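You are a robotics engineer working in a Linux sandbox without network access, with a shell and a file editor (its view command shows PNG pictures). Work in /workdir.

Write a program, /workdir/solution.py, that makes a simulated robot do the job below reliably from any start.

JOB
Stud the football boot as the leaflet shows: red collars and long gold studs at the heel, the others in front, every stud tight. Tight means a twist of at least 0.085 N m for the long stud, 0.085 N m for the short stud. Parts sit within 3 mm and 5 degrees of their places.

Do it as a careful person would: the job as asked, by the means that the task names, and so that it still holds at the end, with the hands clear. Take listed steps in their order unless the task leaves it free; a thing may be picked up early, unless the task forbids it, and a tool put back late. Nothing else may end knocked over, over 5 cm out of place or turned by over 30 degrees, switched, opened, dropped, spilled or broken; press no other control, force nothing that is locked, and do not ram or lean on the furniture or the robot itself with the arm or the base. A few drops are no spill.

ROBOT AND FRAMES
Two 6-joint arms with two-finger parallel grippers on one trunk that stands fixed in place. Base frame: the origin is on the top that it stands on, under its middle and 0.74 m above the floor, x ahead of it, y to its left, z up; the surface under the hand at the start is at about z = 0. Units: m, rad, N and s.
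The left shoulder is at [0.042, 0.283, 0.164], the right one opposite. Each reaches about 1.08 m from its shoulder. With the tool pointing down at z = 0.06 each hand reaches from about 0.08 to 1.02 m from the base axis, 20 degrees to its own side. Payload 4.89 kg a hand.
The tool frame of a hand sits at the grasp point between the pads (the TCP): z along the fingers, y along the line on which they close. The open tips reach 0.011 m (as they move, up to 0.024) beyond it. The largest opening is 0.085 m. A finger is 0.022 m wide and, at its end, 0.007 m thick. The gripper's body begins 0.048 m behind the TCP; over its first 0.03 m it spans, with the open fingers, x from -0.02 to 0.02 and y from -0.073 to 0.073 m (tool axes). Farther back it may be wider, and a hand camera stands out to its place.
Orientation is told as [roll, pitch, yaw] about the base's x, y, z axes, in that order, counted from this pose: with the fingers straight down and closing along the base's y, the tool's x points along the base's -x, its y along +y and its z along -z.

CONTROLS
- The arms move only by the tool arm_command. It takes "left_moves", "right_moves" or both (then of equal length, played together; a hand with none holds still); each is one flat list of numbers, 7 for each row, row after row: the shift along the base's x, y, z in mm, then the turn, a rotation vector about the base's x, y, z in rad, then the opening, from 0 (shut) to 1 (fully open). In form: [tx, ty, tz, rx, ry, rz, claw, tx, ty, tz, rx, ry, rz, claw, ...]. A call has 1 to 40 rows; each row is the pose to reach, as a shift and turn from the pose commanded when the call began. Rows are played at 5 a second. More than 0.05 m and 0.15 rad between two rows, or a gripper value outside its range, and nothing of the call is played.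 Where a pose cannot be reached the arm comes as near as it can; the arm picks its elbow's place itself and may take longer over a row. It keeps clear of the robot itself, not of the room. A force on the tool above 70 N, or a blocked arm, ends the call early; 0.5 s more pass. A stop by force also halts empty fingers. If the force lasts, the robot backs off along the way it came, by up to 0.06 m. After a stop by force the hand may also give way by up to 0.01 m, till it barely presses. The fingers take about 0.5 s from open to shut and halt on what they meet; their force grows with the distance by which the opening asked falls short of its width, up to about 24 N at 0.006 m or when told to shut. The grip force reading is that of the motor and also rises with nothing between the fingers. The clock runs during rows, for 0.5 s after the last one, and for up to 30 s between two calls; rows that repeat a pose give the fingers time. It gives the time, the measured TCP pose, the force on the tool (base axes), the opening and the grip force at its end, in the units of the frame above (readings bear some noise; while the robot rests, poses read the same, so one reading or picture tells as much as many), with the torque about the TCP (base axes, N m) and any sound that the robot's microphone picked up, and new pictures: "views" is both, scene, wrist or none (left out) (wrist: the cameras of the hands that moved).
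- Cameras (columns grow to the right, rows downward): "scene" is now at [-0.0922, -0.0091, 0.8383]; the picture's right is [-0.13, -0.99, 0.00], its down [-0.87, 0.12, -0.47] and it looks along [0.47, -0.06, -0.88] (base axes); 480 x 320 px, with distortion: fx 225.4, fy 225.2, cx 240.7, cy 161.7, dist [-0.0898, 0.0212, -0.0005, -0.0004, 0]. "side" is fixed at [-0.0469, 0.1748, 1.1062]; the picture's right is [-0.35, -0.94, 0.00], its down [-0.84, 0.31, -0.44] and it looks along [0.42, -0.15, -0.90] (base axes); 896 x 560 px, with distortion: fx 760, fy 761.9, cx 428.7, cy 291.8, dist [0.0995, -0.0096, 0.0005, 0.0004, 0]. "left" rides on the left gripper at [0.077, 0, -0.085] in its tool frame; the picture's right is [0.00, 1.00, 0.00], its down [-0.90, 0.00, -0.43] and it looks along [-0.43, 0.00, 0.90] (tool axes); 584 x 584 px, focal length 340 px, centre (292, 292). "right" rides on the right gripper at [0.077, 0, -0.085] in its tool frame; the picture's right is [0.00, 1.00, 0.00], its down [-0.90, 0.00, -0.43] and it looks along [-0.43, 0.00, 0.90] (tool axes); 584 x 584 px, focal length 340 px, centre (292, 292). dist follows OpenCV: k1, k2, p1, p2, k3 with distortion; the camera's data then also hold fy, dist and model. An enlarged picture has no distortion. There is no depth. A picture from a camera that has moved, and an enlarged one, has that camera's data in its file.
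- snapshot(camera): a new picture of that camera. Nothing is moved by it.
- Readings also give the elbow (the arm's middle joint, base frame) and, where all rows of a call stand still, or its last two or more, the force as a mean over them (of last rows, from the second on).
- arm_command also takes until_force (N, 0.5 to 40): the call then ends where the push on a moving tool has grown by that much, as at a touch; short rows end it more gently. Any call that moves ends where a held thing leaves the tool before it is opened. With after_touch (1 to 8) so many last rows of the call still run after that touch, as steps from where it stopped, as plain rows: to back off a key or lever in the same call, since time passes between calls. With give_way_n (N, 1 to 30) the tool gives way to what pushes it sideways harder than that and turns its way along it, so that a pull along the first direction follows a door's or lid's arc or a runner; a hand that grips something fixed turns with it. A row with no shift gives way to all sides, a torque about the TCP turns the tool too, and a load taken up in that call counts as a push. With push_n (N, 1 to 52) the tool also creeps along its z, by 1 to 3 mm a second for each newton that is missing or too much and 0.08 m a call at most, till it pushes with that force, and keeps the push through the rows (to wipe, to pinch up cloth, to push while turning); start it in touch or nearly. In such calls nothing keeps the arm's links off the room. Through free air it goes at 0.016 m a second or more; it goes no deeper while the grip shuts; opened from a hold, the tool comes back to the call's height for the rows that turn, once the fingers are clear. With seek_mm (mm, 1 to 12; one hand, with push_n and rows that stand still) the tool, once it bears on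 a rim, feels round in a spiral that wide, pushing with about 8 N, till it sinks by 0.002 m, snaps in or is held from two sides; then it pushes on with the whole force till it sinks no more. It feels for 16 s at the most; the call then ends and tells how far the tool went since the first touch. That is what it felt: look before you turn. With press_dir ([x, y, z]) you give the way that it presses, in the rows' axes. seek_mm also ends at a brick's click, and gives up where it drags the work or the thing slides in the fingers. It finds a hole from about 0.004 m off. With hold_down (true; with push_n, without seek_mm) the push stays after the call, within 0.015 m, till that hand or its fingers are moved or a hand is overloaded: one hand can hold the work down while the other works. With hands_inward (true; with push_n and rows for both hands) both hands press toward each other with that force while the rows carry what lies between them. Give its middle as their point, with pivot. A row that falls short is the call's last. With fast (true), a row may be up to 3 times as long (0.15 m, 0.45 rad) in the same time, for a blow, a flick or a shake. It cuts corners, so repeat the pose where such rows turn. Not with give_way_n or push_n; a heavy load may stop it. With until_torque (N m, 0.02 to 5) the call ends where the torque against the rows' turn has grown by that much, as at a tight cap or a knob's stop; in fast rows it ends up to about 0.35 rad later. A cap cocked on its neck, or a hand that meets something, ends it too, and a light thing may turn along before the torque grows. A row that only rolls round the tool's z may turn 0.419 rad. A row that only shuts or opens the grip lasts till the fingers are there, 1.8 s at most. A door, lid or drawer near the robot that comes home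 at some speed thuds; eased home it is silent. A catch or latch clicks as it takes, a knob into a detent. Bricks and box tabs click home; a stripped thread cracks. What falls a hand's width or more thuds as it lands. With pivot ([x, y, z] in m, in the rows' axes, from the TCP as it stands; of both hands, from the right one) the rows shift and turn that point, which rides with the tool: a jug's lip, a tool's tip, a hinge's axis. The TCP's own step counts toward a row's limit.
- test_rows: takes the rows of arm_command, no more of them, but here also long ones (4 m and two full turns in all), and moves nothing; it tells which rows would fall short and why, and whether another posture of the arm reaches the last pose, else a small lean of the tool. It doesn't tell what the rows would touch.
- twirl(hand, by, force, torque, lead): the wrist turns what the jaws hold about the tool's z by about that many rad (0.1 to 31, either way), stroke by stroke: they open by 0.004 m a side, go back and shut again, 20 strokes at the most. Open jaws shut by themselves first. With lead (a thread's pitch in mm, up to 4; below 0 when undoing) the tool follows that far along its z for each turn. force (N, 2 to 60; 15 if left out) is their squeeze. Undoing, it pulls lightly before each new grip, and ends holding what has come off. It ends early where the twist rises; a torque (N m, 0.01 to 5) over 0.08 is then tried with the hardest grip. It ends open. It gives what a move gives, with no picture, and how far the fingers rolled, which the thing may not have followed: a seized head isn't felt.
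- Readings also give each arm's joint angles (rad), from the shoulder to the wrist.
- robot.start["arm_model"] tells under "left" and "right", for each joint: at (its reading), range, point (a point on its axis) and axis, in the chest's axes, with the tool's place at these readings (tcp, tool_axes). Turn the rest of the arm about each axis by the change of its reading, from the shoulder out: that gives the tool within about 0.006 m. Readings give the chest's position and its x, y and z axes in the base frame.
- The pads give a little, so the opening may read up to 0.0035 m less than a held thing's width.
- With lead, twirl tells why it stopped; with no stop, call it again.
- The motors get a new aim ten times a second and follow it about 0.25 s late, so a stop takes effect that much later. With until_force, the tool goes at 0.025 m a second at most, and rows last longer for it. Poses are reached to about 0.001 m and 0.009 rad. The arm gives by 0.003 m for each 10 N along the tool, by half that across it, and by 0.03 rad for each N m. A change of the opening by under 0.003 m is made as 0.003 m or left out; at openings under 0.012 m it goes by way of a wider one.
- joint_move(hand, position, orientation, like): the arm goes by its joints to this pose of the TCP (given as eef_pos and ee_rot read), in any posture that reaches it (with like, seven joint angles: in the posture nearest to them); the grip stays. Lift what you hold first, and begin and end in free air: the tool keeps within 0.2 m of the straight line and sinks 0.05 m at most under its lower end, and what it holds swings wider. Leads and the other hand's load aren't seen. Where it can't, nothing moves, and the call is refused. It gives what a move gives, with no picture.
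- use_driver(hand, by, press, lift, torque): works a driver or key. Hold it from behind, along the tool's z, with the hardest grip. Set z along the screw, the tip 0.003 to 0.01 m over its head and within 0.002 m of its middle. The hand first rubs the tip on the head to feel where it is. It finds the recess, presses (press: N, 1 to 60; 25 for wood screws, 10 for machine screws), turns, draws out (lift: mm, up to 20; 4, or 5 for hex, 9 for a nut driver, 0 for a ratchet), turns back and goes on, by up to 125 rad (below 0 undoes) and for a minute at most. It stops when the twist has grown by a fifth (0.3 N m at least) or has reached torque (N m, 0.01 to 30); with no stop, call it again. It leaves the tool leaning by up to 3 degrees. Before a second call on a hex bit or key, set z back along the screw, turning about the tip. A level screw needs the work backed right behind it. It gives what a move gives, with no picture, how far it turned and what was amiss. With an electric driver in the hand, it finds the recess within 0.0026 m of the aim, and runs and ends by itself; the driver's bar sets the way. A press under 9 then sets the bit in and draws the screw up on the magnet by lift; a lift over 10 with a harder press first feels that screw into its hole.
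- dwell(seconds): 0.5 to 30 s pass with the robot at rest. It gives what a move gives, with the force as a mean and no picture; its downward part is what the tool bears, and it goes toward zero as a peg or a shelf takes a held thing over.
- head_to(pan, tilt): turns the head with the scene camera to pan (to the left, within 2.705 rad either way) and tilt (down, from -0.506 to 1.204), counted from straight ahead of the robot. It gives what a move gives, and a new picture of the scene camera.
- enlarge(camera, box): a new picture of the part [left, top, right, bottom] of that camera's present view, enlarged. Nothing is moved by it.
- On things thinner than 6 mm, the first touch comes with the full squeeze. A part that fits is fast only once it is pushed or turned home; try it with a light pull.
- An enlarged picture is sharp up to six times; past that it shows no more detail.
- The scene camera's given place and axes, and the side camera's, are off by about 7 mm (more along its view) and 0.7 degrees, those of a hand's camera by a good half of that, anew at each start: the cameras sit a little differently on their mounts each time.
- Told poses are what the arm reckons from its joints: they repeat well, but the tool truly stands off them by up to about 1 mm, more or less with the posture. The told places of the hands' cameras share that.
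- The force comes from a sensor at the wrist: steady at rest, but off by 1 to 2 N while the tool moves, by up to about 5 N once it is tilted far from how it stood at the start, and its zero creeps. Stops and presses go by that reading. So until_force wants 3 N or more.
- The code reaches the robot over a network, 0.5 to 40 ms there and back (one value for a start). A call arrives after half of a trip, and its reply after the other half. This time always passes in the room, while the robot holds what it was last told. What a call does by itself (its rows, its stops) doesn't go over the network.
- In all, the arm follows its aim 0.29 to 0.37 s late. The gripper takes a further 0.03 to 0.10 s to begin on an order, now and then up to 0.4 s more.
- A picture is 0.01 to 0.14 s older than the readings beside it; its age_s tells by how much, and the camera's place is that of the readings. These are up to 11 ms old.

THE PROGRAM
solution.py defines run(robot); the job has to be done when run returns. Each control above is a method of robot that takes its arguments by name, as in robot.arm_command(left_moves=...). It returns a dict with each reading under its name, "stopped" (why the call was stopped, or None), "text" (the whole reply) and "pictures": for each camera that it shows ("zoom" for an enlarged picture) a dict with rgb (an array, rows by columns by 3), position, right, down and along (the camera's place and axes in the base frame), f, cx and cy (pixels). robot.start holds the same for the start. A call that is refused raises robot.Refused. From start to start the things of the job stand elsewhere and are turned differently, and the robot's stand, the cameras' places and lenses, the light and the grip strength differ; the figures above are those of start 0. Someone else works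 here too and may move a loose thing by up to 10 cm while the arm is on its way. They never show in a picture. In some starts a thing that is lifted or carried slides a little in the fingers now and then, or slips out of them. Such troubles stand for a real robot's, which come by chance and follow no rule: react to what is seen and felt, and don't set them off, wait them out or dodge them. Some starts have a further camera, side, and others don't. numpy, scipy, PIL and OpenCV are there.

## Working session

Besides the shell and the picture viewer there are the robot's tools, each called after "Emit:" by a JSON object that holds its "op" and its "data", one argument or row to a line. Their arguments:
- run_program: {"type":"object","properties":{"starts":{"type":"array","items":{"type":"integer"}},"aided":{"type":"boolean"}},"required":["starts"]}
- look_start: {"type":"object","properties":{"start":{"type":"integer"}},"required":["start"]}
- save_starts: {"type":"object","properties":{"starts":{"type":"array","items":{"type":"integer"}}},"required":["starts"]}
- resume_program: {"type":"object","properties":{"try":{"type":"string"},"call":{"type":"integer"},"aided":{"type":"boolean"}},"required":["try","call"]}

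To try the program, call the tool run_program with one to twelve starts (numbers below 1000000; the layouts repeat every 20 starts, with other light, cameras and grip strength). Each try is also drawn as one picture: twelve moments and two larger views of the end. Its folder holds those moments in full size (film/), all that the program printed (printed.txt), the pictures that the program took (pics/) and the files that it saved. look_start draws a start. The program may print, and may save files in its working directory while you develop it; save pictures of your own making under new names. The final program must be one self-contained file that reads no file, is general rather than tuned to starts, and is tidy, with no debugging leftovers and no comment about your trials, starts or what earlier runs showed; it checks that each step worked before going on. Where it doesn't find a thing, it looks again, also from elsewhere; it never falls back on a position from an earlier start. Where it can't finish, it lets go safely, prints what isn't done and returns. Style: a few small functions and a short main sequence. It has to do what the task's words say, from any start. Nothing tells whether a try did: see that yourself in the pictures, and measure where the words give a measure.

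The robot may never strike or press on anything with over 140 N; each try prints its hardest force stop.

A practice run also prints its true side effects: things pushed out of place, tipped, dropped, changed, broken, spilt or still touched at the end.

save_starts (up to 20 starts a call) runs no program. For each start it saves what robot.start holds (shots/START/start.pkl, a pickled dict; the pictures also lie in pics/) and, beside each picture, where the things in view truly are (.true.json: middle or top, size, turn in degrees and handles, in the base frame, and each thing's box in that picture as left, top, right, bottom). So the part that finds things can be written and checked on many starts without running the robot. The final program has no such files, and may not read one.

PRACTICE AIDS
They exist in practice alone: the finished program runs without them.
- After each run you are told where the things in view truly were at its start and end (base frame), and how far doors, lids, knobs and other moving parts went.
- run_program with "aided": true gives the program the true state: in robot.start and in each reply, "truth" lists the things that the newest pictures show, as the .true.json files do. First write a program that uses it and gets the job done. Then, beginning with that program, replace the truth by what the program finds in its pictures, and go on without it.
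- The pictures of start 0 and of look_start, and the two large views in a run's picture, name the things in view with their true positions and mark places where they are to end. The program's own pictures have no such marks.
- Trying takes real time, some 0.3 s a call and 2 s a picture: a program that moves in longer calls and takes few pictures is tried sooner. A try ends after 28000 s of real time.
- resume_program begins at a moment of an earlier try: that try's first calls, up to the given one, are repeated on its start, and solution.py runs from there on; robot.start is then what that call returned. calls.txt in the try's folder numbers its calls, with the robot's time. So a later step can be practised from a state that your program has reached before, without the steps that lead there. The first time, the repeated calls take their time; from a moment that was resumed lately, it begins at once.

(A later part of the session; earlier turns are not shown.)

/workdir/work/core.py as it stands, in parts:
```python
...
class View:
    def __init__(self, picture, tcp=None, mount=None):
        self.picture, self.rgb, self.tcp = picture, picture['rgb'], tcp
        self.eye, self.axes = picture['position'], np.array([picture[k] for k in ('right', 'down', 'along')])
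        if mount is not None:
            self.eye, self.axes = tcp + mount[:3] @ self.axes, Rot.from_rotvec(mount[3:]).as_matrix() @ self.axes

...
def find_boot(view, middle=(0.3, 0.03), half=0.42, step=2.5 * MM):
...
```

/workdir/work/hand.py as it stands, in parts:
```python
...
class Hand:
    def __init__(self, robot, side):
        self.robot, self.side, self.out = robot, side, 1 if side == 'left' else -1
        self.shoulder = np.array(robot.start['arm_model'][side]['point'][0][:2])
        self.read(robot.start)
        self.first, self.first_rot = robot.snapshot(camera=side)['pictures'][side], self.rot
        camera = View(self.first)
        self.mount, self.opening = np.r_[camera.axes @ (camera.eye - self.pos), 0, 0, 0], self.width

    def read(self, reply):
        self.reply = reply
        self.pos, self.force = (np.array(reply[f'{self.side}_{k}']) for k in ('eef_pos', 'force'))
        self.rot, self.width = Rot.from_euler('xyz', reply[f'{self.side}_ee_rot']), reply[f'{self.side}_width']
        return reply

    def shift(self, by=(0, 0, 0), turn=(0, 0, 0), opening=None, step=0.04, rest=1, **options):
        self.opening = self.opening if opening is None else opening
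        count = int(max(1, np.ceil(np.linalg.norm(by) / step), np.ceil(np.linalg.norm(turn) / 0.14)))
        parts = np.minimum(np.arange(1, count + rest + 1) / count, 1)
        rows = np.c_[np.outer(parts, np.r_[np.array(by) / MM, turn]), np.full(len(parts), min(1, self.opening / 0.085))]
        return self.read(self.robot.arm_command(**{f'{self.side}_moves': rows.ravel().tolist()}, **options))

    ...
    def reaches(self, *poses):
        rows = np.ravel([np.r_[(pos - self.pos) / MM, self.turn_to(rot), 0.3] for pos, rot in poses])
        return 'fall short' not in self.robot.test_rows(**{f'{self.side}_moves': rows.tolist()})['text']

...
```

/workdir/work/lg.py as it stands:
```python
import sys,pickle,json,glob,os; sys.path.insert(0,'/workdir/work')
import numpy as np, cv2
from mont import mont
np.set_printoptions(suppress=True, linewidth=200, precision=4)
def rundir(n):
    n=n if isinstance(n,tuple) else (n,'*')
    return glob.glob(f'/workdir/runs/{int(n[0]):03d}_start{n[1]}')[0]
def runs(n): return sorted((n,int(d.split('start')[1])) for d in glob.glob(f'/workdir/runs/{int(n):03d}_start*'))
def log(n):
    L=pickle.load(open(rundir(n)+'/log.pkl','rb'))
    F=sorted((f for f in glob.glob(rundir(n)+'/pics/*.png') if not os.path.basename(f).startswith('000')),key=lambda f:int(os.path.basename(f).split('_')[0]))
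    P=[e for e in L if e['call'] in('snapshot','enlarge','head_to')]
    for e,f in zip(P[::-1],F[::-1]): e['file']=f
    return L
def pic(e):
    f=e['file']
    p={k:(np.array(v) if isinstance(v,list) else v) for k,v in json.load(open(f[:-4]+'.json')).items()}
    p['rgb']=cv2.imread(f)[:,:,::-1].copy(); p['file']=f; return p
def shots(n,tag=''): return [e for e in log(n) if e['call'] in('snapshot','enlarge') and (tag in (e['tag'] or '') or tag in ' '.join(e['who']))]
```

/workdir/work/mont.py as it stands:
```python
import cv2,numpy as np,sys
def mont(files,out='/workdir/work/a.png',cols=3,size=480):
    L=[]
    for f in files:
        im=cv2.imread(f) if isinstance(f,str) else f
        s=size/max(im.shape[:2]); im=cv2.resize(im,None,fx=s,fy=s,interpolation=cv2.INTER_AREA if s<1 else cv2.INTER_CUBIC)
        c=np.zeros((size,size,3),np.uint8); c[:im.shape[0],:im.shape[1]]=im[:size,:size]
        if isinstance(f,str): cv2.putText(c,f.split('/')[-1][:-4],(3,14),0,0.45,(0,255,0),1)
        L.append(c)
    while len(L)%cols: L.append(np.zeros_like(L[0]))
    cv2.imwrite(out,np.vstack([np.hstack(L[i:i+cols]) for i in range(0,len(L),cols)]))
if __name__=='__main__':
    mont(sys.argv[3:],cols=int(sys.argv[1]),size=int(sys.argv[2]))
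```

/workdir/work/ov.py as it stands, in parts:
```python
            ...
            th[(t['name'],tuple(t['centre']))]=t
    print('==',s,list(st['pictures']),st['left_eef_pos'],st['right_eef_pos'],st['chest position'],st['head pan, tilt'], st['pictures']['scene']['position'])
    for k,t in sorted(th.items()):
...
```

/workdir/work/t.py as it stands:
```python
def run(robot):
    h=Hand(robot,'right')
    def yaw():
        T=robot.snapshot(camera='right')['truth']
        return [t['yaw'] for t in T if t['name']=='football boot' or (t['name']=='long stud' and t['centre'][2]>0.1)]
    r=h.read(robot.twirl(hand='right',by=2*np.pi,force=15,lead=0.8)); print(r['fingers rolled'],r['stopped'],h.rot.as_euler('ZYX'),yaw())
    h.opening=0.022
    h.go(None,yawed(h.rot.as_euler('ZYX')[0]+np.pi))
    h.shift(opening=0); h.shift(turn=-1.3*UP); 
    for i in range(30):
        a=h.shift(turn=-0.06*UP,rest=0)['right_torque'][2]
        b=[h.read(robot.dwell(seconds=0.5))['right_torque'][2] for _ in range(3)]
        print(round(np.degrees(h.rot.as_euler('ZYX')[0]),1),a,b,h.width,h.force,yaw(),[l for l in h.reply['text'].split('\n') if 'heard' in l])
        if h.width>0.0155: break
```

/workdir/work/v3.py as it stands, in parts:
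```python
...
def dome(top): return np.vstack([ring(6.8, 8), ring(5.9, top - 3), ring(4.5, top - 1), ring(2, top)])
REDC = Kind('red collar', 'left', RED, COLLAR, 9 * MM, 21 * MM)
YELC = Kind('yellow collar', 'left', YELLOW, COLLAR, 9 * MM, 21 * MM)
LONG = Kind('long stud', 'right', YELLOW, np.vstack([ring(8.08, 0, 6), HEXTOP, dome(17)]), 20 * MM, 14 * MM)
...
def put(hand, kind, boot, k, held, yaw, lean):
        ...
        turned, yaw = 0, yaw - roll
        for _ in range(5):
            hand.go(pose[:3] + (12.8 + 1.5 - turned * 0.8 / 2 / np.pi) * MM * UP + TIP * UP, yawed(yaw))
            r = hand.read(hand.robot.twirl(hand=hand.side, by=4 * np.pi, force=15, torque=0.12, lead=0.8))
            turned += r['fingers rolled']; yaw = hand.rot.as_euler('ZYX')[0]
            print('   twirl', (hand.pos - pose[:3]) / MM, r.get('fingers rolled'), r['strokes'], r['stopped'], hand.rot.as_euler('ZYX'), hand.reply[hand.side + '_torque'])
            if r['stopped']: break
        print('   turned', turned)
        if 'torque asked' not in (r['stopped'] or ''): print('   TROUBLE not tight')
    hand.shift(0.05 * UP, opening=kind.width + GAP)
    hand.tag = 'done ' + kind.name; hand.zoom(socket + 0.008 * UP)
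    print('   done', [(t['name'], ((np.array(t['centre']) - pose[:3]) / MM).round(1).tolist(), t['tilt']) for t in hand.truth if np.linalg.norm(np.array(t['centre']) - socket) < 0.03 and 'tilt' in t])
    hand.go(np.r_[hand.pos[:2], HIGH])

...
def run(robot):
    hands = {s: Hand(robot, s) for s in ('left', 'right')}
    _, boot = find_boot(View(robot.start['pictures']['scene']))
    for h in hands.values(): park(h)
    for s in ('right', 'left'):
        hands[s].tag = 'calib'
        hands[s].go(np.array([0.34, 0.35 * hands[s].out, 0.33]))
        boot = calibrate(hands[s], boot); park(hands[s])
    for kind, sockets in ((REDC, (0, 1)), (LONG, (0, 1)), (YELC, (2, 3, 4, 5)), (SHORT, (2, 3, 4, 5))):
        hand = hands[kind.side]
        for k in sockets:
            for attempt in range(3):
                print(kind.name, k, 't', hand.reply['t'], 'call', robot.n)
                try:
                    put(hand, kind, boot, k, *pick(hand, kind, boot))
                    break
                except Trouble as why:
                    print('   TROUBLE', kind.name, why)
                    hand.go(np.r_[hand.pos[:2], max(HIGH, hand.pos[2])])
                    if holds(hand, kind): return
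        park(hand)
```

```bash
cd /workdir; grep -l "left the tool" runs/*/out.txt; for f in $(grep -l "left the tool" runs/01[58]*/out.txt); do grep -B8 -A10 "left the tool" $f | cut -c1-220; done; echo; for f in runs/015_*/out.txt runs/018_*/out.txt; do echo $f $(grep inhand $f | sed 's/.*\[\[\([^]]*\)\]\].*/\1/' | awk -F, '{printf "%.1f ", $3}') $(grep -c TROUBLE $f); done
```

```text
runs/015_start3/out.txt
short stud 3 t 300.4 call 283
   cands [(0.33, [0.254, -0.176]), (0.33, [0.319, -0.214]), (0.3, [0.263, -0.266]), (0.16, [0.41, -0.022])]
   far [ 0.2552 -0.1753  0.02    0.      0.      0.1005] 1.0
   grip 0 0.1 0.1 0.0 0.075
   near [ 0.255  -0.1742  0.02    0.      0.      0.1025] 1.0
   touch [0.5015 0.0769 0.6   ]
   gripped 0.0139 [ -0.2976   0.     -24.5996]
   inhand [[-1.0, 0.4, 3.0, 0]] 0.0139
   !! call 297 ['shift', 'pick', 'run', 'run'] stopped in row 3 (right hand): the held thing left the tool; the commanded pose is now the measured one
   TROUBLE lost in lift 0.0
short stud 3 t 315.2 call 300
   cands [(0.34, [0.255, -0.176]), (0.32, [0.319, -0.215]), (0.28, [0.264, -0.266]), (0.16, [0.323, -0.444])]
   far [ 0.2556 -0.1759  0.02    0.      0.      0.087 ] 1.0
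   grip 0 0.09 0.09 0.0 0.075
   near [ 0.2552 -0.1748  0.02    0.      0.      0.0896] 1.0
   touch [-0.3234  0.0847  0.4   ]
   gripped 0.0139 [  0.0563   0.     -25.1009]
   inhand [[-0.2, -0.2, 3.0, 0]] 0.0139
   inhand [[-0.1, -0.4, 2.4, 0]] 0.0139

runs/015_start0/out.txt 5.0 5.0 5.0 4.1 4.9 4.4 5.0 4.7 4.9 4.3 5.0 4.2 5.0 4.1 5.0 5.0 2.8 2.8 3.0 3.2 3.0 2.6 3.0 3.1 0
runs/015_start10/out.txt 5.0 4.5 5.0 4.4 4.8 4.4 5.0 4.4 5.0 4.3 5.0 4.6 4.9 4.6 5.0 4.4 3.0 2.6 2.9 2.1 3.0 2.5 2.7 2.9 1
runs/015_start11/out.txt 5.0 4.0 5.0 4.8 5.0 5.3 4.6 4.5 5.0 4.6 4.9 4.4 5.0 4.8 5.0 4.8 2.7 2.2 2.9 2.0 3.0 3.3 2.9 3.1 1
runs/015_start14/out.txt 5.0 4.8 5.0 4.9 5.0 4.4 5.0 5.2 5.0 4.2 5.0 4.9 5.0 4.7 5.0 4.2 3.0 3.2 3.0 2.6 3.0 2.9 3.0 1.9 1
runs/015_start16/out.txt 5.0 4.6 5.0 4.7 5.0 4.5 5.0 3.2 5.0 4.5 5.0 4.4 4.9 4.7 4.9 4.7 3.0 2.8 3.1 2.3 2.9 2.4 3.0 2.5 0
runs/015_start19/out.txt 5.0 3.7 5.0 4.2 4.4 4.1 4.2 1
runs/015_start2/out.txt 5.0 4.4 5.0 4.9 5.0 5.4 5.0 4.9 5.0 4.2 5.0 4.9 5.0 4.8 5.0 5.0 3.0 2.1 3.0 2.8 3.0 2.4 3.0 2.8 1
runs/015_start3/out.txt 5.0 5.1 5.0 4.7 5.0 4.7 5.0 4.4 4.9 4.5 5.0 4.6 5.0 4.7 5.0 4.6 3.0 2.6 3.0 3.0 2.4 3.0 2.9 3.0 3.3 1
runs/015_start4/out.txt 4.8 4.2 5.0 4.3 5.0 4.7 5.0 1
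runs/015_start5/out.txt 4.9 4.9 4.9 4.4 5.0 4.9 5.0 4.8 4.9 4.7 4.5 3.1 3.8 2
runs/015_start6/out.txt 5.0 4.6 5.0 5.1 5.0 4.7 5.0 4.8 5.0 5.0 5.0 4.6 4.9 4.0 5.0 4.6 3.0 2.1 3.0 2.8 3.0 0.5 3.0 2.7 0
runs/015_start9/out.txt 5.0 4.5 5.0 3.9 4.9 5.4 4.9 4.9 5.0 4.0 4.9 4.4 5.0 4.7 5.0 4.9 3.0 2.9 3.0 2.7 3.0 2.7 2.9 3.0 0
runs/018_start24/out.txt 4.9 5.1 5.0 4.8 4.7 4.7 4.7 4.6 2.8 2.5 3.2 2.5 0
runs/018_start25/out.txt 4.4 5.4 4.8 5.2 4.1 6.0 4.0 4.7 2.7 2.5 2.5 2.8 0
runs/018_start39/out.txt 4.9 4.6 4.1 4.0 4.3 5.0 4.4 5.0 3.4 1.9 3.3 2.5 0
runs/018_start41/out.txt 4.6 4.9 4.9 4.5 4.6 4.7 4.5 4.1 2.6 2.9 2.5 2.9 0
runs/018_start47/out.txt 4.2 4.2 4.6 4.4 4.1 4.6 3.8 4.7 2.5 2.8 2.5 2.9 0
runs/018_start48/out.txt 5.0 8.3 4.7 4.1 4.6 4.5 4.7 4.4 2.7 3.2 2.1 2.1 0
runs/018_start52/out.txt 4.6 4.6 4.7 5.2 4.5 4.6 5.2 4.7 2.3 2.3 2.6 2.9 0
runs/018_start53/out.txt 5.0 4.5 4.7 5.0 4.7 4.3 4.4 4.4 2.7 3.0 2.7 2.6 0
runs/018_start55/out.txt 4.3 4.8 4.2 4.1 4.8 5.0 4.4 5.6 2.4 3.0 2.4 3.1 1
runs/018_start57/out.txt 4.7 5.4 4.3 4.4 4.0 4.7 4.3 4.1 2.9 2.7 2.2 1.2 1
runs/018_start58/out.txt 4.7 5.0 5.0 4.9 5.0 4.6 4.6 4.5 3.3 3.4 2.4 2.6 0
runs/018_start63/out.txt 4.9 5.2 4.9 5.0 5.1 4.9 4.7 4.9 2.6 2.4 2.8 2.8 1
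```

```bash
cd /workdir; cat > work/s1.py <<'EOF'
"""Studs a football boot as its leaflet shows: the left hand sets the collars, the right hand screws the studs in.

Things are found by fitting their outlines to the hand cameras' pictures; seating and screwing go by touch.
A pose is six numbers in the base frame, a position and a rotation vector. A part's origin is the middle of the face
that it rests on.
"""
from collections import namedtuple

import cv2
import numpy as np
from scipy.ndimage import map_coordinates
from scipy.optimize import least_squares
from scipy.spatial.transform import Rotation as Rot

MM = 0.001
UP = np.array([0.0, 0.0, 1.0])
HIGH = 0.26         # TCP height at which a held part clears the studded boot
TIP = 23.5 * MM     # from the TCP to the ends of the shut fingers
GAP = 10 * MM       # how much wider than a part the fingers stand to pass it
PITCH = 0.8 * MM    # of the studs' thread
THREAD = 32.0       # rad that a started stud turns till it sits on its collar
TORQUE = 0.2        # N m: a safe margin over the 0.085 that count as tight


class Trouble(Exception):
    """A step did not work."""


def check(condition, complaint):
    if not condition:
        raise Trouble(complaint)


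# ---------------------------------------------------------------- shapes

def yawed(yaw, lean=0.0):
    return Rot.from_euler('ZY', (yaw, lean))


def upright(point, yaw=0.0):
    return np.r_[point, 0, 0, yaw]


def place(points, pose):
    return Rot.from_rotvec(pose[3:]).apply(points) + pose[:3]


def rings(*sections, corners=32):
    """Corners of level rings, each given as (radius, height) in mm."""
    angles = np.arange(corners) * 2 * np.pi / corners
    return np.array([(r * np.cos(a), r * np.sin(a), z) for r, z in sections for a in angles]) * MM


def stud_head(height, *hexagons):
    return np.vstack([rings(*hexagons, corners=6), rings((6.8, 8), (5.9, height - 3), (4.5, height - 1), (2, height))])


# The sole in the boot's own frame, x toward the toe.
SOLE_Z = 165 * MM
SOLE = np.array([(-137, 0), (-134, 11), (-128, 20.5), (-120, 27.5), (-104, 33), (-88, 35), (-48, 37), (-24, 39),
                 (16, 44.5), (48, 46), (64, 46), (80, 42), (104, 30.5), (124, 19), (132, 8.5), (136, -4), (132, -16),
                 (120, -27), (104, -35), (80, -44), (60, -46), (40, -44), (0, -37), (-32, -34), (-88, -34.5),
                 (-104, -33), (-120, -27.5), (-128, -20.5), (-134, -11)]) * MM
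STRIPES = [np.array([(-68, y - 2), (8, y - 2), (8, y + 2), (-68, y + 2)]) * MM for y in (-7, 7)]
SOCKETS = np.array([(-98.2, 21, 0), (-98.2, -21, 0), (30, 29, 0), (30, -29, 0), (85, 22, 0), (85, -22, 0)]) * MM
HEEL, FRONT = (0, 1), (2, 3, 4, 5)

# The gripper's wrist, camera, bracket and knuckles, from the TCP of a hand that points straight down.
BODY = np.vstack([rings((41, 100), (41, 130), (41, 160), corners=16)] + [
    np.array([(x, y, z) for y in (-half, half) for z in heights]) * MM
    for x, half, heights in ((-98, 18, (88, 115)), (59, 16, (85, 120)), (-16, 68, (40, 75)), (16, 68, (40, 75)))])

# colour: weights of red, green and blue that set a thing off from its ground.
# levels: heights at which a loose part can stand, that on its board first.
Kind = namedtuple('Kind', 'name colour shape width levels', defaults=(0, ()))
RED, YELLOW, SILVER = (1, -1, 0), (0, 1, -1), (-1, 0, 1)
SOCKET = Kind('socket', YELLOW, rings((4.97, 0), (4.97, 6)))
RED_COLLAR = Kind('red collar', RED, rings((10.48, 0), (10.48, 9)), 21 * MM, (9 * MM, 0, 20 * MM))
YELLOW_COLLAR = RED_COLLAR._replace(name='yellow collar', colour=YELLOW)
LONG_STUD = Kind('long stud', YELLOW, stud_head(17, (8.08, 0), (8.08, 8)), 14 * MM, (20 * MM, 28 * MM, 8 * MM))
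SHORT_STUD = LONG_STUD._replace(name='short stud', colour=SILVER, shape=stud_head(13, (8.08, 8)))


def is_collar(kind):
    return kind.name.endswith('collar')


def beside_sole(boot, point):
    """How far a point lies outside the sole's outline, seen from above."""
    local = yawed(-boot[5]).apply(point - boot[:3])
    return -cv2.pointPolygonTest(np.float32(SOLE), tuple(local[:2]), True)


# ---------------------------------------------------------------- seeing

class View:
    """A picture with its camera. A hand camera's mount is its offset from the TCP and its twist, in its own axes."""

    def __init__(self, picture, tcp=None, mount=None):
        self.picture, self.rgb, self.tcp = picture, picture['rgb'], tcp
        self.eye, self.axes = picture['position'], np.array([picture[k] for k in ('right', 'down', 'along')])
        if mount is not None:
            self.eye, self.axes = tcp + mount[:3] @ self.axes, Rot.from_rotvec(mount[3:]).as_matrix() @ self.axes

    def project(self, points):
        lens, local = self.picture, (points - self.eye) @ self.axes.T
        xy = local[..., :2] / np.maximum(local[..., 2:], MM)
        k1, k2 = lens.get('dist', (0, 0))[:2]
        r2 = (xy ** 2).sum(-1, keepdims=True)
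        focal = lens['f'], lens.get('fy', lens['f'])
        return xy * (1 + r2 * (k1 + r2 * k2)) * focal + (lens['cx'] - 0.5, lens['cy'] - 0.5)

    def scale(self, point):
        """Pixels to the metre at that point."""
        return self.picture['f'] / ((point - self.eye) @ self.axes[2])

    def at_height(self, point, z):
        """Where the line of sight through a point meets that height."""
        return self.eye + (point - self.eye) * (z - self.eye[2]) / (point[2] - self.eye[2])

    def plan(self, middle, half, step):
        """The level plane round middle as seen from above: the image, what of it is in sight, each pixel's place."""
        ticks = np.arange(-half, half + step / 2, step)
        grid = np.stack([*np.meshgrid(ticks, ticks), np.zeros((len(ticks),) * 2)], -1) + middle
        px = np.clip(self.project(grid), -9, 9999).astype(np.float32)
        seen = ((px >= 0) & (px <= np.array(self.rgb.shape[1::-1]) - 1)).all(-1)
        if self.tcp is not None:
            seen &= px[..., 1] < 350 + 0.25 * abs(px[..., 0] - 292)     # above the gripper
        rgb = cv2.GaussianBlur(self.rgb, (0, 0), max(0.3, 0.4 * step * abs(self.scale(middle))))
        return cv2.remap(rgb, px, None, cv2.INTER_LINEAR), seen, grid


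def tint(rgb, colour, ground):
    return (rgb / (np.float32(ground) + 5)) @ np.float32(colour)


def sample(image, px):
    return map_coordinates(image, [px[..., 1], px[..., 0]], order=1, mode='nearest')


def outline(view, shape, pose, count=72):
    """Points of a convex shape along its outline in the picture, their pixels and the outward normals there."""
    px = view.project(place(shape, pose))
    hull = cv2.convexHull(px.astype(np.float32), returnPoints=False).ravel()
    hull = np.r_[hull, hull[0]]
    sides = np.diff(px[hull], axis=0)
    length = np.r_[0, np.cumsum(np.linalg.norm(sides, axis=1))]
    at = (np.arange(count) + 0.5) / count * length[-1]
    points = np.stack([np.interp(at, length, c) for c in shape[hull].T], 1)
    normals = sides[np.searchsorted(length, at) - 1] @ [[0, -1], [1, 0]]
    return points, view.project(place(points, pose)), normals / np.linalg.norm(normals, axis=1, keepdims=True)


def fit(view, kind, pose, free=(0, 1), search=8 * MM):
    """Moves the free numbers of a pose till the outline lies on colour edges; also gives the share of it that does."""
    pose, free, per_mm = np.array(pose, float), list(free), view.scale(pose[:3]) * MM
    points, px, normals = outline(view, kind.shape, pose)
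    ground = [np.median(sample(view.rgb[..., c], px + 5 * per_mm * normals)) for c in range(3)]
    blur, span = max(0.7, 0.12 * per_mm), max(1.5, 0.5 * per_mm)
    image = cv2.GaussianBlur(tint(view.rgb, kind.colour, ground), (0, 0), blur)

    def contrast(at, gap):
        return sample(image, at - gap * normals) - sample(image, at + gap * normals)

    def misses(values):
        pose[free] = values
        return ((view.project(place(points, pose)) - edges) * normals).sum(1) * weight / per_mm

    ticks = np.arange(-search / MM * per_mm, search / MM * per_mm, span / 2)
    shifts = np.stack(np.meshgrid(ticks, ticks), -1).reshape(-1, 1, 2)
    edges, weight = px + shifts[np.clip(contrast(px + shifts, span), -0.05, 0.3).sum(1).argmax()], 1
    for reach in (1.0, 0.7, 0.5, 0.4, 0.4, 0.4):
        pose[free] = least_squares(misses, pose[free], loss='cauchy', f_scale=0.375 * reach,
                                   x_scale=np.repeat([MM, 0.1], 3)[free]).x
        points, px, normals = outline(view, kind.shape, pose)
        offsets = np.linspace(-1, 1, 41) * max(2.5, reach * per_mm)
        drops = contrast(px + offsets[:, None, None] * normals, blur)
        best = offsets[drops.argmax(0)]
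        edges, weight = px + best[:, None] * normals, np.clip(drops.max(0) / 0.06, 0.01, 1)
    return pose, np.mean((abs(best) < max(1.0, 0.25 * per_mm)) & (weight > 0.6))


def find_sole(view, middle, half, step=2.5 * MM):
    """Rough pose of the boot from its white, striped sole, or None."""
    rgb, seen, grid = view.plan(np.r_[middle[:2], SOLE_Z], half, step)
    white = np.log(rgb.min(2).astype(np.float32) + 20)
    white[~seen] = white[seen].mean()
    size, best, boot = int(0.15 / step), 0.42, None

    def drawn(polygons, yaw):
        corners = [yawed(yaw).apply(np.c_[p, np.zeros(len(p))])[:, :2] / step + size for p in polygons]
        return cv2.fillPoly(np.zeros((2 * size + 1,) * 2, np.float32), [np.int32(c * 16) for c in corners], 1, shift=4)

    for yaw in np.radians(np.arange(0, 360, 3)):
        sole = drawn([SOLE], yaw)
        match = cv2.matchTemplate(white, sole - drawn(STRIPES, yaw), cv2.TM_CCOEFF_NORMED,
                                  mask=cv2.dilate(sole, np.ones((7, 7), np.uint8)))
        _, score, _, (u, v) = cv2.minMaxLoc(np.nan_to_num(match, nan=0, posinf=0, neginf=0))
        if score > best:
            best, boot = score, upright(grid[v + size, u + size], yaw)
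    return boot


def spots(view, kind, middle):
    """Places round middle that show a patch of a part's colour and size, the likeliest first."""
    rgb, seen, grid = view.plan(np.r_[middle[:2], kind.levels[0] + 8 * MM], 0.22, MM)
    colour = np.clip(tint(rgb, kind.colour, cv2.medianBlur(rgb, 45)), -0.1, 0.5) * seen
    radius, distance = kind.width / 2 / MM, np.hypot(*np.mgrid[-20:21, -20:21])
    inside = (distance < radius) & (distance > (5 if is_collar(kind) else -1))
    around = (distance > radius + 4) & (distance < radius + 9)
    score = cv2.filter2D(colour, -1, inside / inside.sum()) - 2 * cv2.filter2D(abs(colour), -1, around / around.sum())
    while score.max() > 0.2:
        u, v = cv2.minMaxLoc(score)[3]
        cv2.circle(score, (u, v), 15, 0, -1)
        yield grid[v, u] - 8 * MM * UP


# ---------------------------------------------------------------- moving

# A part in the hand: where it was taken, how far the hand leant to it, and its origin in the axes of yawed().
Grip = namedtuple('Grip', 'kind pos rot lean offset')


class Hand:
    def __init__(self, robot, side):
        self.robot, self.side, self.outward = robot, side, 1 if side == 'left' else -1
        self.shoulder = np.array(robot.start['arm_model'][side]['point'][0][:2])
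        self.read(robot.start)
        self.opening, self.grip = self.width, None
        self.first_picture, self.first_rot = robot.snapshot(camera=side)['pictures'][side], self.rot
        camera = View(self.first_picture)
        self.mount = np.r_[camera.axes @ (camera.eye - self.pos), 0, 0, 0]

    def read(self, reply):
        self.pos, self.width = np.array(reply[f'{self.side}_eef_pos']), reply[f'{self.side}_width']
        self.rot = Rot.from_euler('xyz', reply[f'{self.side}_ee_rot'])
        return reply

    def holds(self):
        return self.grip is not None and abs(self.width - self.grip.kind.width) < 3 * MM

    def part(self):
        """Where the held part is."""
        return self.pos + self.rot.apply(self.grip.offset)

    def shift(self, by=(0, 0, 0), turn=(0, 0, 0), opening=None, step=0.04, **options):
        """Moves in a straight line; gives the reason if the move was stopped."""
        self.opening = self.opening if opening is None else opening
        count = int(np.ceil(max(1, np.linalg.norm(by) / step, np.linalg.norm(turn) / 0.14)))
        shares = np.minimum(np.arange(1, count + 2) / count, 1)
        rows = np.c_[np.outer(shares, np.r_[np.array(by) / MM, turn]), np.full(count + 1, min(1, self.opening / 0.085))]
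        return self.read(self.robot.arm_command(**{f'{self.side}_moves': rows.ravel().tolist()}, **options))['stopped']

    def turn_to(self, rot):
        return (rot * self.rot.inv()).as_rotvec()

    def go(self, pos, rot=None, **options):
        """Moves to a pose; tells whether the hand got there."""
        rot = self.rot if rot is None else rot
        self.shift(pos - self.pos, self.turn_to(rot), **options)
        return np.linalg.norm(pos - self.pos) < 3 * MM and np.linalg.norm(self.turn_to(rot)) < 0.03

    def reaches(self, *poses):
        rows = np.ravel([np.r_[(pos - self.pos) / MM, self.turn_to(rot), 0.3] for pos, rot in poses])
        return 'fall short' not in self.robot.test_rows(**{f'{self.side}_moves': rows.tolist()})['text']

    def rise(self):
        return self.go(np.r_[self.pos[:2], max(HIGH, self.pos[2])])

    def release(self):
        self.shift(opening=self.grip.kind.width + GAP)
        self.grip = None

    def stand_by(self):
        self.go(np.array([0.34, 0.35 * self.outward, 0.33]), yawed(0))

    def park(self):
        """Swings the arm out to its side, clear of the other's work."""
        self.go(np.r_[self.pos[:2], max(0.3, self.pos[2])])
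        self.stand_by()
        self.go(np.array([0.25, 0.9 * self.outward, 0.4]))

    def look(self):
        return View(self.robot.snapshot(camera=self.side)['pictures'][self.side], self.pos, self.mount)

    def zoom(self, point, half=22 * MM):
        """An enlarged view of the surroundings of a point."""
        turn = self.rot * self.first_rot.inv()
        axes = {k: turn.apply(self.first_picture[k]) for k in ('right', 'down', 'along')}
        camera = View({**self.first_picture, **axes}, self.pos, self.mount)
        side = np.clip(half * camera.scale(point), 49, 290)
        middle = np.clip(camera.project(point), side, 583 - side)
        box = np.r_[middle - side, middle + side].astype(int).tolist()
        return View(self.robot.enlarge(camera=self.side, box=box)['pictures']['zoom'], self.pos, self.mount)


# ---------------------------------------------------------------- finding the boot

def spot_boot(robot):
    """Rough pose of the boot, from the head's camera."""
    pan, tilt = robot.start['head pan, tilt']
    for turn in (0, 0.4, -0.4):
        boot = find_sole(View(robot.head_to(pan=pan + turn, tilt=tilt)['pictures']['scene']), (0.3, 0), 0.45)
        if boot is not None:
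            return boot
    raise Trouble('the boot is not in sight')


def relocate(hand, boot):
    """Looks at the boot from higher up, and corrects its pose if it stands elsewhere."""
    hand.rise()
    hand.go(np.r_[boot[:2] + (0.02, 0), 0.36], yawed(0))
    seen = find_sole(hand.look(), boot, 0.3)
    if seen is not None and np.linalg.norm(place(SOCKETS, seen) - place(SOCKETS, boot), axis=1).max() > 8 * MM:
        boot[:] = seen


def sight_sockets(hand, boot):
    """Views the bare sockets from several sides; gives (view, socket number, pixel) for each one made out."""
    sightings = []
    for along, height, yaw in ((0, 0.29, 0), (0.055, 0.225, 1.3), (-0.08, 0.225, -1.3), (0.055, 0.225, -1.3),
                               (-0.06, 0.25, 1.3), (0.03, 0.24, 0)):
        hand.go(np.r_[place([along, 0, 0], boot)[:2], height], yawed(yaw))
        hand.shift()
        view = hand.look()
        if not sightings:
            boot = find_sole(view, boot, 0.25)
            check(boot is not None, 'the sole is not in sight')
        for k, socket in enumerate(place(SOCKETS, boot)):
            if np.all(abs(view.project(socket) - (292, 210)) < (260, 180)):
                pose, support = fit(view, SOCKET, upright(socket), search=10 * MM)
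                if support > 0.4:
                    sightings.append((view, k, view.project(pose[:3] + 3 * MM * UP)))
    return sightings


def calibrate(hand, boot):
    """Finds how the hand's camera truly sits and, with it, the boot's exact pose."""
    sightings = sight_sockets(hand, boot)
    check(len(sightings) >= 10, 'too few sockets are made out')

    def misses(x):
        sockets = place(SOCKETS, upright([x[6], x[7], SOLE_Z + 3 * MM], x[8]))
        return np.concatenate([View(v.picture, v.tcp, x[:6]).project(sockets[k]) - px for v, k, px in sightings])

    best = least_squares(misses, np.r_[hand.mount, boot[[0, 1, 5]]], loss='soft_l1', f_scale=0.3, x_scale=MM)
    check(np.percentile(abs(best.fun), 80) < 2.5, 'the views of the sockets disagree')
    hand.mount, boot[[0, 1, 5]] = best.x[:6], best.x[6:]


def get_ready(hand, boot):
    hand.stand_by()
    for _ in range(3):
        try:
            return calibrate(hand, boot)
        except Trouble as why:
            print(f'{hand.side} camera: {why}')
            relocate(hand, boot)
    raise Trouble('the boot could not be measured')


# ---------------------------------------------------------------- fetching a part

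def measure(hand, kind, point):
    """Exact pose of a loose part near a point, or None."""
    view, best, found = hand.zoom(point + 6 * MM * UP), 0.5, None
    free, yaws = ((0, 1), (0,)) if is_collar(kind) else ((0, 1, 5), (0, 0.35, 0.7))
    for level in kind.levels:
        for yaw in yaws:
            pose, support = fit(view, kind, upright(view.at_height(point, level), yaw), free)
            if support > best:
                best, found = support, pose
        if best > 0.7:
            break
    return found


def find_part(hand, kind, boot):
    """Looks for a loose part beside the boot, from one place after another."""
    for ahead, aside, height in ((0.33, 0.25, 0.3), (0.42, 0.2, 0.33), (0.33, 0.4, 0.33), (0.24, 0.12, 0.33)):
        hand.go(np.array([ahead, boot[1] + hand.outward * aside, height]), yawed(0), opening=0.085)
        view = hand.look()
        for point in spots(view, kind, hand.pos - (0.04, 0, 0)):
            if beside_sole(boot, view.at_height(point, SOLE_Z + 0.01)) > 0:
                pose = measure(hand, kind, point)
                if pose is not None:
                    return pose
    raise Trouble('none is in sight')


def grip_pose(point, yaw, lean):
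    """The hand's pose with the fingers' ends beside a part, touching what it stands on."""
    rot, ahead = yawed(yaw, lean), np.clip(25 * lean, -6, 6) * MM
    return point + rot.apply([-ahead, 0, TIP]) + (11 * MM - abs(ahead)) * abs(np.sin(lean)) * UP, rot


def plan_grip(hand, kind, pose, boot, favoured):
    """Yaw and lean of a grip that the arm reaches: clear of the boot, near the favoured yaw, as upright as can be."""
    flats = (pose[5] + np.pi / 6) % (np.pi / 3) - np.pi / 6 + np.pi / 3 * np.arange(-2, 3)
    options = []
    for yaw in np.radians(np.arange(-120, 121, 15)) if is_collar(kind) else flats:
        for lean in np.linspace(-0.48, 0.48, 13):
            tcp, rot = grip_pose(pose[:3], yaw, lean)
            wrist = tcp + rot.apply(0.242 * UP)
            if np.linalg.norm(wrist[:2] - hand.shoulder) > 0.25 - 0.1 * abs(lean):
                room = min(beside_sole(boot, p) for p in tcp + rot.apply(BODY))
                options.append((abs(yaw - favoured) + 10 * abs(lean) + 500 * max(0, 0.015 - room), yaw, lean))
    for _, yaw, lean in sorted(options)[:40]:
        tcp, rot = grip_pose(pose[:3], yaw, lean)
        if hand.reaches((np.r_[tcp[:2], HIGH], rot), (tcp - 3 * MM * UP, rot)):
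            return yaw, lean
    raise Trouble('it is out of reach')


def pick(hand, kind, boot, favoured):
    pose = find_part(hand, kind, boot)
    yaw, lean = plan_grip(hand, kind, pose, boot, favoured)
    tcp, rot = grip_pose(pose[:3], yaw, lean)
    hand.go(np.r_[tcp[:2], HIGH], rot, opening=kind.width + GAP)
    check(hand.go(tcp + rot.apply(0.05 * UP), rot, until_force=10), 'the way to it is blocked')
    pose = measure(hand, kind, pose[:3])
    check(pose is not None, 'it is no longer where it was seen')
    tcp, rot = grip_pose(pose[:3], yaw, lean)
    hand.go(tcp + 0.02 * UP, rot)
    hand.shift(-0.023 * UP, until_force=3)
    check(hand.pos[2] < tcp[2] + 4 * MM, 'the fingers came down on something')
    hand.shift(1.2 * MM * UP)
    hand.shift(opening=0)
    hand.grip = Grip(kind, hand.pos, rot, lean, hand.rot.inv().apply(pose[:3] - hand.pos) * (1, 0, 1))
    check(hand.holds(), 'the fingers missed it')
    hand.shift(0.02 * UP, step=0.01)
    hand.rise()
    check(hand.holds(), 'it slipped out')


def put_back(hand):
    pos, rot = hand.grip.pos, hand.grip.rot
    hand.go(np.r_[pos[:2], HIGH], rot)
    hand.go(pos + 0.02 * UP, rot, until_force=10)
    hand.go(pos - 3 * MM * UP, rot, until_force=3)
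    hand.release()
    hand.rise()


# ---------------------------------------------------------------- fitting a part

def sight(hand, kind, point):
    """Where a socket or a collar is seen near a point of the sole, or None."""
    pose, support = fit(hand.zoom(point), kind, upright(point))
    return pose[:3] if support > 0.5 else None


def lower(hand, boot, k, target, favoured, roll=0.0):
    """Lowers the held part till it touches its target at socket k, with room for that roll; gives the socket's place."""
    socket = place(SOCKETS, boot)[k]

    def over(yaw, height):
        rot = yawed(yaw, hand.grip.lean)
        return socket + rot.apply(height * UP - hand.grip.offset), rot

    hand.go(np.r_[boot[:2], HIGH])
    yaw = next((yaw for yaw in roll / 2 + favoured / 2 + np.array([0, 0.5, -0.5, 1, -1])
                if hand.reaches(over(yaw, 0.05), *[over(yaw - r, 0) for r in np.linspace(0, roll, 4)])), None)
    check(yaw is not None and hand.go(*over(yaw, 0.055)), 'its socket is out of reach')
    check(hand.holds(), 'it slipped out')
    seen, rot = sight(hand, target, socket), yawed(yaw, hand.grip.lean)
    if seen is None:
        relocate(hand, boot)
        raise Trouble(f'the {target.name} is not where it should be')
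    hand.go(seen + (0.016 if target is SOCKET else 0.024) * UP - rot.apply(hand.grip.offset), rot)
    touched = hand.shift(-0.02 * UP, until_force=3)
    check(hand.holds(), 'it slipped out')
    check(touched, 'it met nothing')
    return seen


def set_collar(hand, boot, k, favoured):
    kind = hand.grip.kind
    socket = lower(hand, boot, k, SOCKET, favoured)
    if hand.part()[2] > socket[2] + 3 * MM:
        check('sank' in (hand.shift(push_n=6, seek_mm=4, press_dir=[0, 0, -1]) or ''), 'it does not go over its socket')
    hand.release()
    hand.shift(0.02 * UP)
    hand.shift(hand.rot.apply(0.035 * UP))
    seen = sight(hand, kind, socket)
    check(seen is not None and np.linalg.norm(seen - socket) < 3 * MM, 'it does not sit on its socket')
    return socket


def start_stud(hand, boot, k, favoured, roll=2.1):
    socket = lower(hand, boot, k, RED_COLLAR if k in HEEL else YELLOW_COLLAR, favoured, roll)
    hand.shift(turn=-roll * UP, push_n=5, press_dir=[0, 0, -1], pivot=(hand.part() - hand.pos).tolist())
    before = hand.pos[2]
    hand.shift(5 * MM * UP, step=MM, until_force=3)
    check(hand.pos[2] < before + 2 * MM, 'its thread did not catch')
    hand.release()
    return socket


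def tighten(hand, socket):
    """Screws a started stud down; tells whether the twist rose to TORQUE at the end of its thread."""
    turned = 0.0
    for _ in range(6):
        height = 14.3 * MM - min(turned, THREAD) / (2 * np.pi) * PITCH
        hand.go(socket + (height + TIP) * UP, yawed(hand.rot.as_euler('ZYX')[0]))
        reply = hand.read(hand.robot.twirl(hand=hand.side, by=4 * np.pi, force=15, torque=TORQUE, lead=PITCH / MM))
        turned += reply['fingers rolled']
        if 'torque asked' in (reply['stopped'] or ''):
            return turned > 0.75 * THREAD
    return False


def mount(hand, kind, boot, k):
    """Fits a part to socket k, trying anew from another side when a step fails; tells whether that worked."""
    for favoured in (0, 0.8, -0.8, 1.6, 0):
        try:
            if not hand.holds():
                pick(hand, kind, boot, favoured)
            socket = (set_collar if is_collar(kind) else start_stud)(hand, boot, k, favoured)
            done = is_collar(kind) or tighten(hand, socket)
            hand.rise()
            return done
        except Trouble as why:
            print(f'{kind.name} for socket {k + 1}: {why}')
            hand.rise()
    if hand.holds():
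        put_back(hand)
    return False


def run(robot):
    left, right = Hand(robot, 'left'), Hand(robot, 'right')
    steps = ((left, RED_COLLAR, HEEL), (right, LONG_STUD, HEEL), (left, YELLOW_COLLAR, FRONT), (right, SHORT_STUD, FRONT))
    try:
        boot = spot_boot(robot)
        left.park()
        for hand in (right, left):
            get_ready(hand, boot)
            hand.park()
    except Trouble as why:
        print(f'Not done: no part is fitted, since {why}.')
        return
    for hand, kind, sockets in steps:
        for k in sockets:
            if not mount(hand, kind, boot, k):
                print(f'Not done: the {kind.name} for socket {k + 1}.')
        hand.park()
EOF
python3 - <<'EOF'
import sys,glob,pickle,json; sys.path.insert(0,'/workdir/work')
import numpy as np
from s1 import *
print(yawed(0.3,0.2).as_rotvec(), (Rot.from_rotvec([0,0,.3])*Rot.from_euler('y',.2)).as_rotvec())
f=sorted(glob.glob('/workdir/shots/*/start.pkl'))
print(len(f))
s=pickle.load(open(f[0],'rb')); print([k for k in s], s['head pan, tilt'], s['pictures']['scene'].keys(), s['pictures']['left'].keys())
EOF
awk 'length>120{print FILENAME": "FNR": "length}' work/s1.py; wc -l work/s1.py
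```

```text
[-0.0299997   0.19849575  0.29899633] [-0.0299997   0.19849575  0.29899633]
20
['stopped', 'text', 't', 'left_eef_pos', 'left_ee_rot', 'left_force', 'left_torque', 'left_width', 'left_finger_force', 'left_joint angles', 'left_elbow', 'right_eef_pos', 'right_ee_rot', 'right_force', 'right_torque', 'right_width', 'right_finger_force', 'right_joint angles', 'right_elbow', 'chest position', 'chest axes', 'head pan, tilt', 'pictures', 'arm_model'] [-0.134, 1.079] dict_keys(['position', 'right', 'down', 'along', 'f', 'cx', 'cy', 'fy', 'dist', 'model', 'age_s', 'rgb']) dict_keys(['position', 'right', 'down', 'along', 'f', 'cx', 'cy', 'age_s', 'rgb'])
work/s1.py: 454: 121
work/s1.py: 533: 122
547 work/s1.py
```

```bash
cd /workdir; cat > work/o1.py <<'EOF'
import sys,glob,pickle,json; sys.path.insert(0,'/workdir/work')
import numpy as np, time
import s1, core
from s1 import *
from lg import *
from multiprocessing import Pool
def one(f):
    s=pickle.load(open(f,'rb'))
    T=[t for t in json.load(open(glob.glob(f[:-9]+'pics/*scene.true.json')[0] if glob.glob(f[:-9]+'pics/*scene.true.json') else glob.glob(f[:-9]+'**/*scene*true.json',recursive=True)[0]))]
    t0=time.time(); b=find_sole(View(s['pictures']['scene']),(0.3,0),0.45); t0=time.time()-t0
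    sc,b2=core.find_boot(core.View(s['pictures']['scene']))
    return f.split('/')[-2], None if b is None else (b-b2).round(3).tolist(), round(sc,2), round(t0,1), s['head pan, tilt'], np.round(s['pictures']['scene']['dist'],3).tolist() if 'dist' in s['pictures']['scene'] else None
with Pool(4) as p:
    for r in p.map(one,sorted(glob.glob('/workdir/shots/*/start.pkl'))): print(*r)
EOF
python3 work/o1.py; for w in far near target; do echo $w $(grep -h "^   $w " runs/018_*/out.txt | sed 's/.*\] //' | awk '{print $1}' | sort -n | head -12); done; nproc
```

```text
0 [0.0, 0.0, 0.0, 0.0, 0.0, 0.0] 0.86 2.8 [-0.134, 1.079] [-0.09, 0.021, -0.0, -0.0, 0.0]
1 [0.0, 0.0, 0.0, 0.0, 0.0, 0.0] 0.73 3.1 [0.272, 1.065] [-0.09, 0.021, -0.0, -0.0, 0.0]
10 [0.003, 0.003, 0.0, 0.0, 0.0, 0.0] 0.83 3.2 [0.005, 1.145] [-0.09, 0.021, -0.0, -0.0, 0.0]
11 [0.0, 0.0, 0.0, 0.0, 0.0, 0.0] 0.84 3.0 [-0.162, 1.136] [-0.09, 0.021, -0.0, -0.0, 0.0]
12 [0.0, 0.0, 0.0, 0.0, 0.0, 0.0] 0.81 3.0 [-0.047, 1.051] [-0.09, 0.021, -0.0, -0.0, 0.0]
13 [0.0, 0.0, 0.0, 0.0, 0.0, 0.0] 0.8 3.0 [-0.148, 1.068] [-0.09, 0.021, -0.0, -0.0, 0.0]
14 [0.0, 0.0, 0.0, 0.0, 0.0, 0.0] 0.85 3.1 [-0.035, 1.035] [-0.09, 0.021, -0.0, -0.0, 0.0]
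15 [0.0, 0.0, 0.0, 0.0, 0.0, 0.0] 0.83 3.1 [0.002, 1.086] [-0.09, 0.021, -0.0, -0.0, 0.0]
16 [0.0, 0.0, 0.0, 0.0, 0.0, 0.0] 0.83 3.4 [0.108, 1.087] [-0.09, 0.021, -0.0, -0.0, 0.0]
17 [0.0, 0.0, 0.0, 0.0, 0.0, 0.0] 0.8 3.0 [0.052, 1.127] [-0.09, 0.021, -0.0, -0.0, 0.0]
18 [0.0, 0.0, 0.0, 0.0, 0.0, 0.0] 0.81 3.2 [-0.017, 1.11] [-0.09, 0.021, -0.0, -0.0, 0.0]
19 [0.0, 0.0, 0.0, 0.0, 0.0, 0.0] 0.85 3.1 [-0.284, 1.065] [-0.09, 0.021, -0.0, -0.0, 0.0]
2 [0.0, 0.0, 0.0, 0.0, 0.0, 0.0] 0.78 3.3 [0.019, 1.103] [-0.09, 0.021, -0.0, -0.0, 0.0]
3 [0.0, 0.0, 0.0, 0.0, 0.0, 0.0] 0.83 3.0 [0.232, 1.103] [-0.09, 0.021, -0.0, -0.0, 0.0]
4 [0.0, 0.0, 0.0, 0.0, 0.0, 0.0] 0.84 2.4 [0.129, 1.108] [-0.09, 0.021, -0.0, -0.0, 0.0]
5 [0.0, 0.0, 0.0, 0.0, 0.0, 0.0] 0.81 3.0 [0.038, 1.086] [-0.09, 0.021, -0.0, -0.0, 0.0]
6 [0.0, 0.003, 0.0, 0.0, 0.0, 0.0] 0.81 2.1 [0.18, 1.108] [-0.09, 0.021, -0.0, -0.0, 0.0]
7 [0.0, 0.0, 0.0, 0.0, 0.0, 0.0] 0.79 1.4 [0.342, 0.932] [-0.09, 0.021, -0.0, -0.0, 0.0]
8 [0.0, 0.0, 0.0, 0.0, 0.0, 0.0] 0.81 2.1 [-0.063, 1.079] [-0.09, 0.021, -0.0, -0.0, 0.0]
9 [0.0, 0.0, 0.0, 0.0, 0.0, 0.0] 0.83 1.4 [-0.183, 1.15] [-0.09, 0.021, -0.0, -0.0, 0.0]
far 0.64 0.67 0.68 0.75 0.76 0.76 0.79 0.81 0.81 0.81 0.82 0.82
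near 0.0 0.0 0.83 0.86 0.94 0.94 0.96 0.96 0.96 0.96 0.96 0.96
target 0.83 0.88 0.88 0.92 0.92 0.92 0.93 0.94 0.94 0.94 0.94 0.94
2
```

```bash
cd /workdir; python3 - <<'EOF'
s=open('work/s1.py').read()
s=s.replace('''"""Lowers the held part till it touches its target at socket k, with room for that roll; gives the socket's place."""''','''"""Lowers the held part onto its target at socket k, leaving room for a roll; gives the socket's exact place."""''')
s=s.replace('''    steps = ((left, RED_COLLAR, HEEL), (right, LONG_STUD, HEEL), (left, YELLOW_COLLAR, FRONT), (right, SHORT_STUD, FRONT))
''','')
s=s.replace('''    for hand, kind, sockets in steps:
''','''    for hand, kind, sockets in ((left, RED_COLLAR, HEEL), (right, LONG_STUD, HEEL),
                                (left, YELLOW_COLLAR, FRONT), (right, SHORT_STUD, FRONT)):
''')
open('work/s1.py','w').write(s)
EOF
cp work/s1.py solution.py; python3 -m pyflakes solution.py 2>/dev/null
```

```text
(no output)
```

Emit:
{"op": "run_program", "data": {
  "starts": [25]
}}

```text
start 25: the program ran to its end; ended at 1387 s after 390 calls; force stops 0; side effects: none; picture: runs/021_start25/film.png
truly, at the start (base frame, m): football boot middle [0.208, 0.033, 0.086], turned -128.0 degrees; red stud collar middle [0.265, 0.325, 0.014], turned -90.0 degrees; red stud collar middle [0.205, 0.235, 0.014], turned -90.0 degrees; yellow stud collar middle [0.194, 0.344, 0.014], turned -47.0 degrees; yellow stud collar middle [0.205, 0.28, 0.014], turned -90.0 degrees; yellow stud collar middle [0.265, 0.28, 0.014], turned -90.0 degrees; yellow stud collar middle [0.263, 0.219, 0.014], turned -94.0 degrees; long stud middle [0.211, -0.238, 0.025], turned -90.0 degrees; long stud middle [0.271,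 -0.283, 0.025], turned -90.0 degrees; short stud middle [0.211, -0.193, 0.023], turned -90.0 degrees; short stud middle [0.271, -0.193, 0.023], turned -90.0 degrees; short stud middle [0.271, -0.238, 0.023], turned -90.0 degrees; short stud middle [0.211, -0.283, 0.023], turned -90.0 degrees; boot leaflet middle [0.464, 0.374, 0.133], turned -90.0 degrees
truly, at the end (base frame, m): football boot middle [0.207, 0.031, 0.086], turned -127.0 degrees; red stud collar middle [0.283, 0.097, 0.169], turned -90.0 degrees; red stud collar middle [0.25, 0.121, 0.169], turned -111.0 degrees; yellow stud collar middle [0.166, 0.025, 0.169], turned -33.0 degrees; yellow stud collar middle [0.212, -0.01, 0.169], turned -78.0 degrees; yellow stud collar middle [0.174, -0.049, 0.169], turned -90.0 degrees; yellow stud collar middle [0.138, -0.022, 0.169], turned -65.0 degrees; long stud middle [0.283, 0.096, 0.178], turned 82.0 degrees; long stud middle [0.25, 0.122, 0.178], turned 82.0 degrees; short stud middle [0.166, 0.025, 0.176], turned 83.0 degrees; short stud middle [0.173, -0.05, 0.176], turned 81.0 degrees; short stud middle [0.138, -0.023, 0.176], turned 81.0 degrees; short stud middle [0.212, -0.01, 0.176], turned 33.0 degrees
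```

```bash
cd /workdir; cat runs/021_start25/printed.txt; grep -n twirl runs/021_start25/calls.txt | cut -c1-260; sed -n 100,125p runs/021_start25/calls.txt | cut -c1-200
```

```text
125:125 244.2 s twirl
127:127 293.2 s twirl
129:129 337.6 s twirl
154:154 421.8 s twirl
156:156 470.5 s twirl
158:158 515.0 s twirl
295:295 752.9 s twirl
297:297 801.4 s twirl
299:299 846.2 s twirl
324:324 930.2 s twirl
326:326 979.3 s twirl
328:328 1023.7 s twirl
353:353 1107.4 s twirl
355:355 1155.8 s twirl
357:357 1201.1 s twirl
382:382 1284.2 s twirl
384:384 1333.3 s twirl
386:386 1377.7 s twirl
100 155.6 s arm_command
101 159.5 s arm_command
102 163.9 s arm_command
103 164.0 s snapshot
104 164.1 s enlarge
105 164.3 s test_rows
106 165.9 s arm_command
107 173.4 s arm_command
108 173.5 s enlarge
109 174.7 s arm_command
110 176.4 s arm_command
111 177.5 s arm_command
112 178.8 s arm_command
113 180.0 s arm_command
114 181.9 s arm_command
115 184.1 s arm_command
116 184.2 s test_rows
117 186.6 s arm_command
118 186.6 s enlarge
119 187.8 s arm_command
120 189.1 s arm_command
121 193.0 s arm_command
122 194.5 s arm_command
123 195.7 s arm_command
124 196.8 s arm_command
125 244.2 s twirl
```

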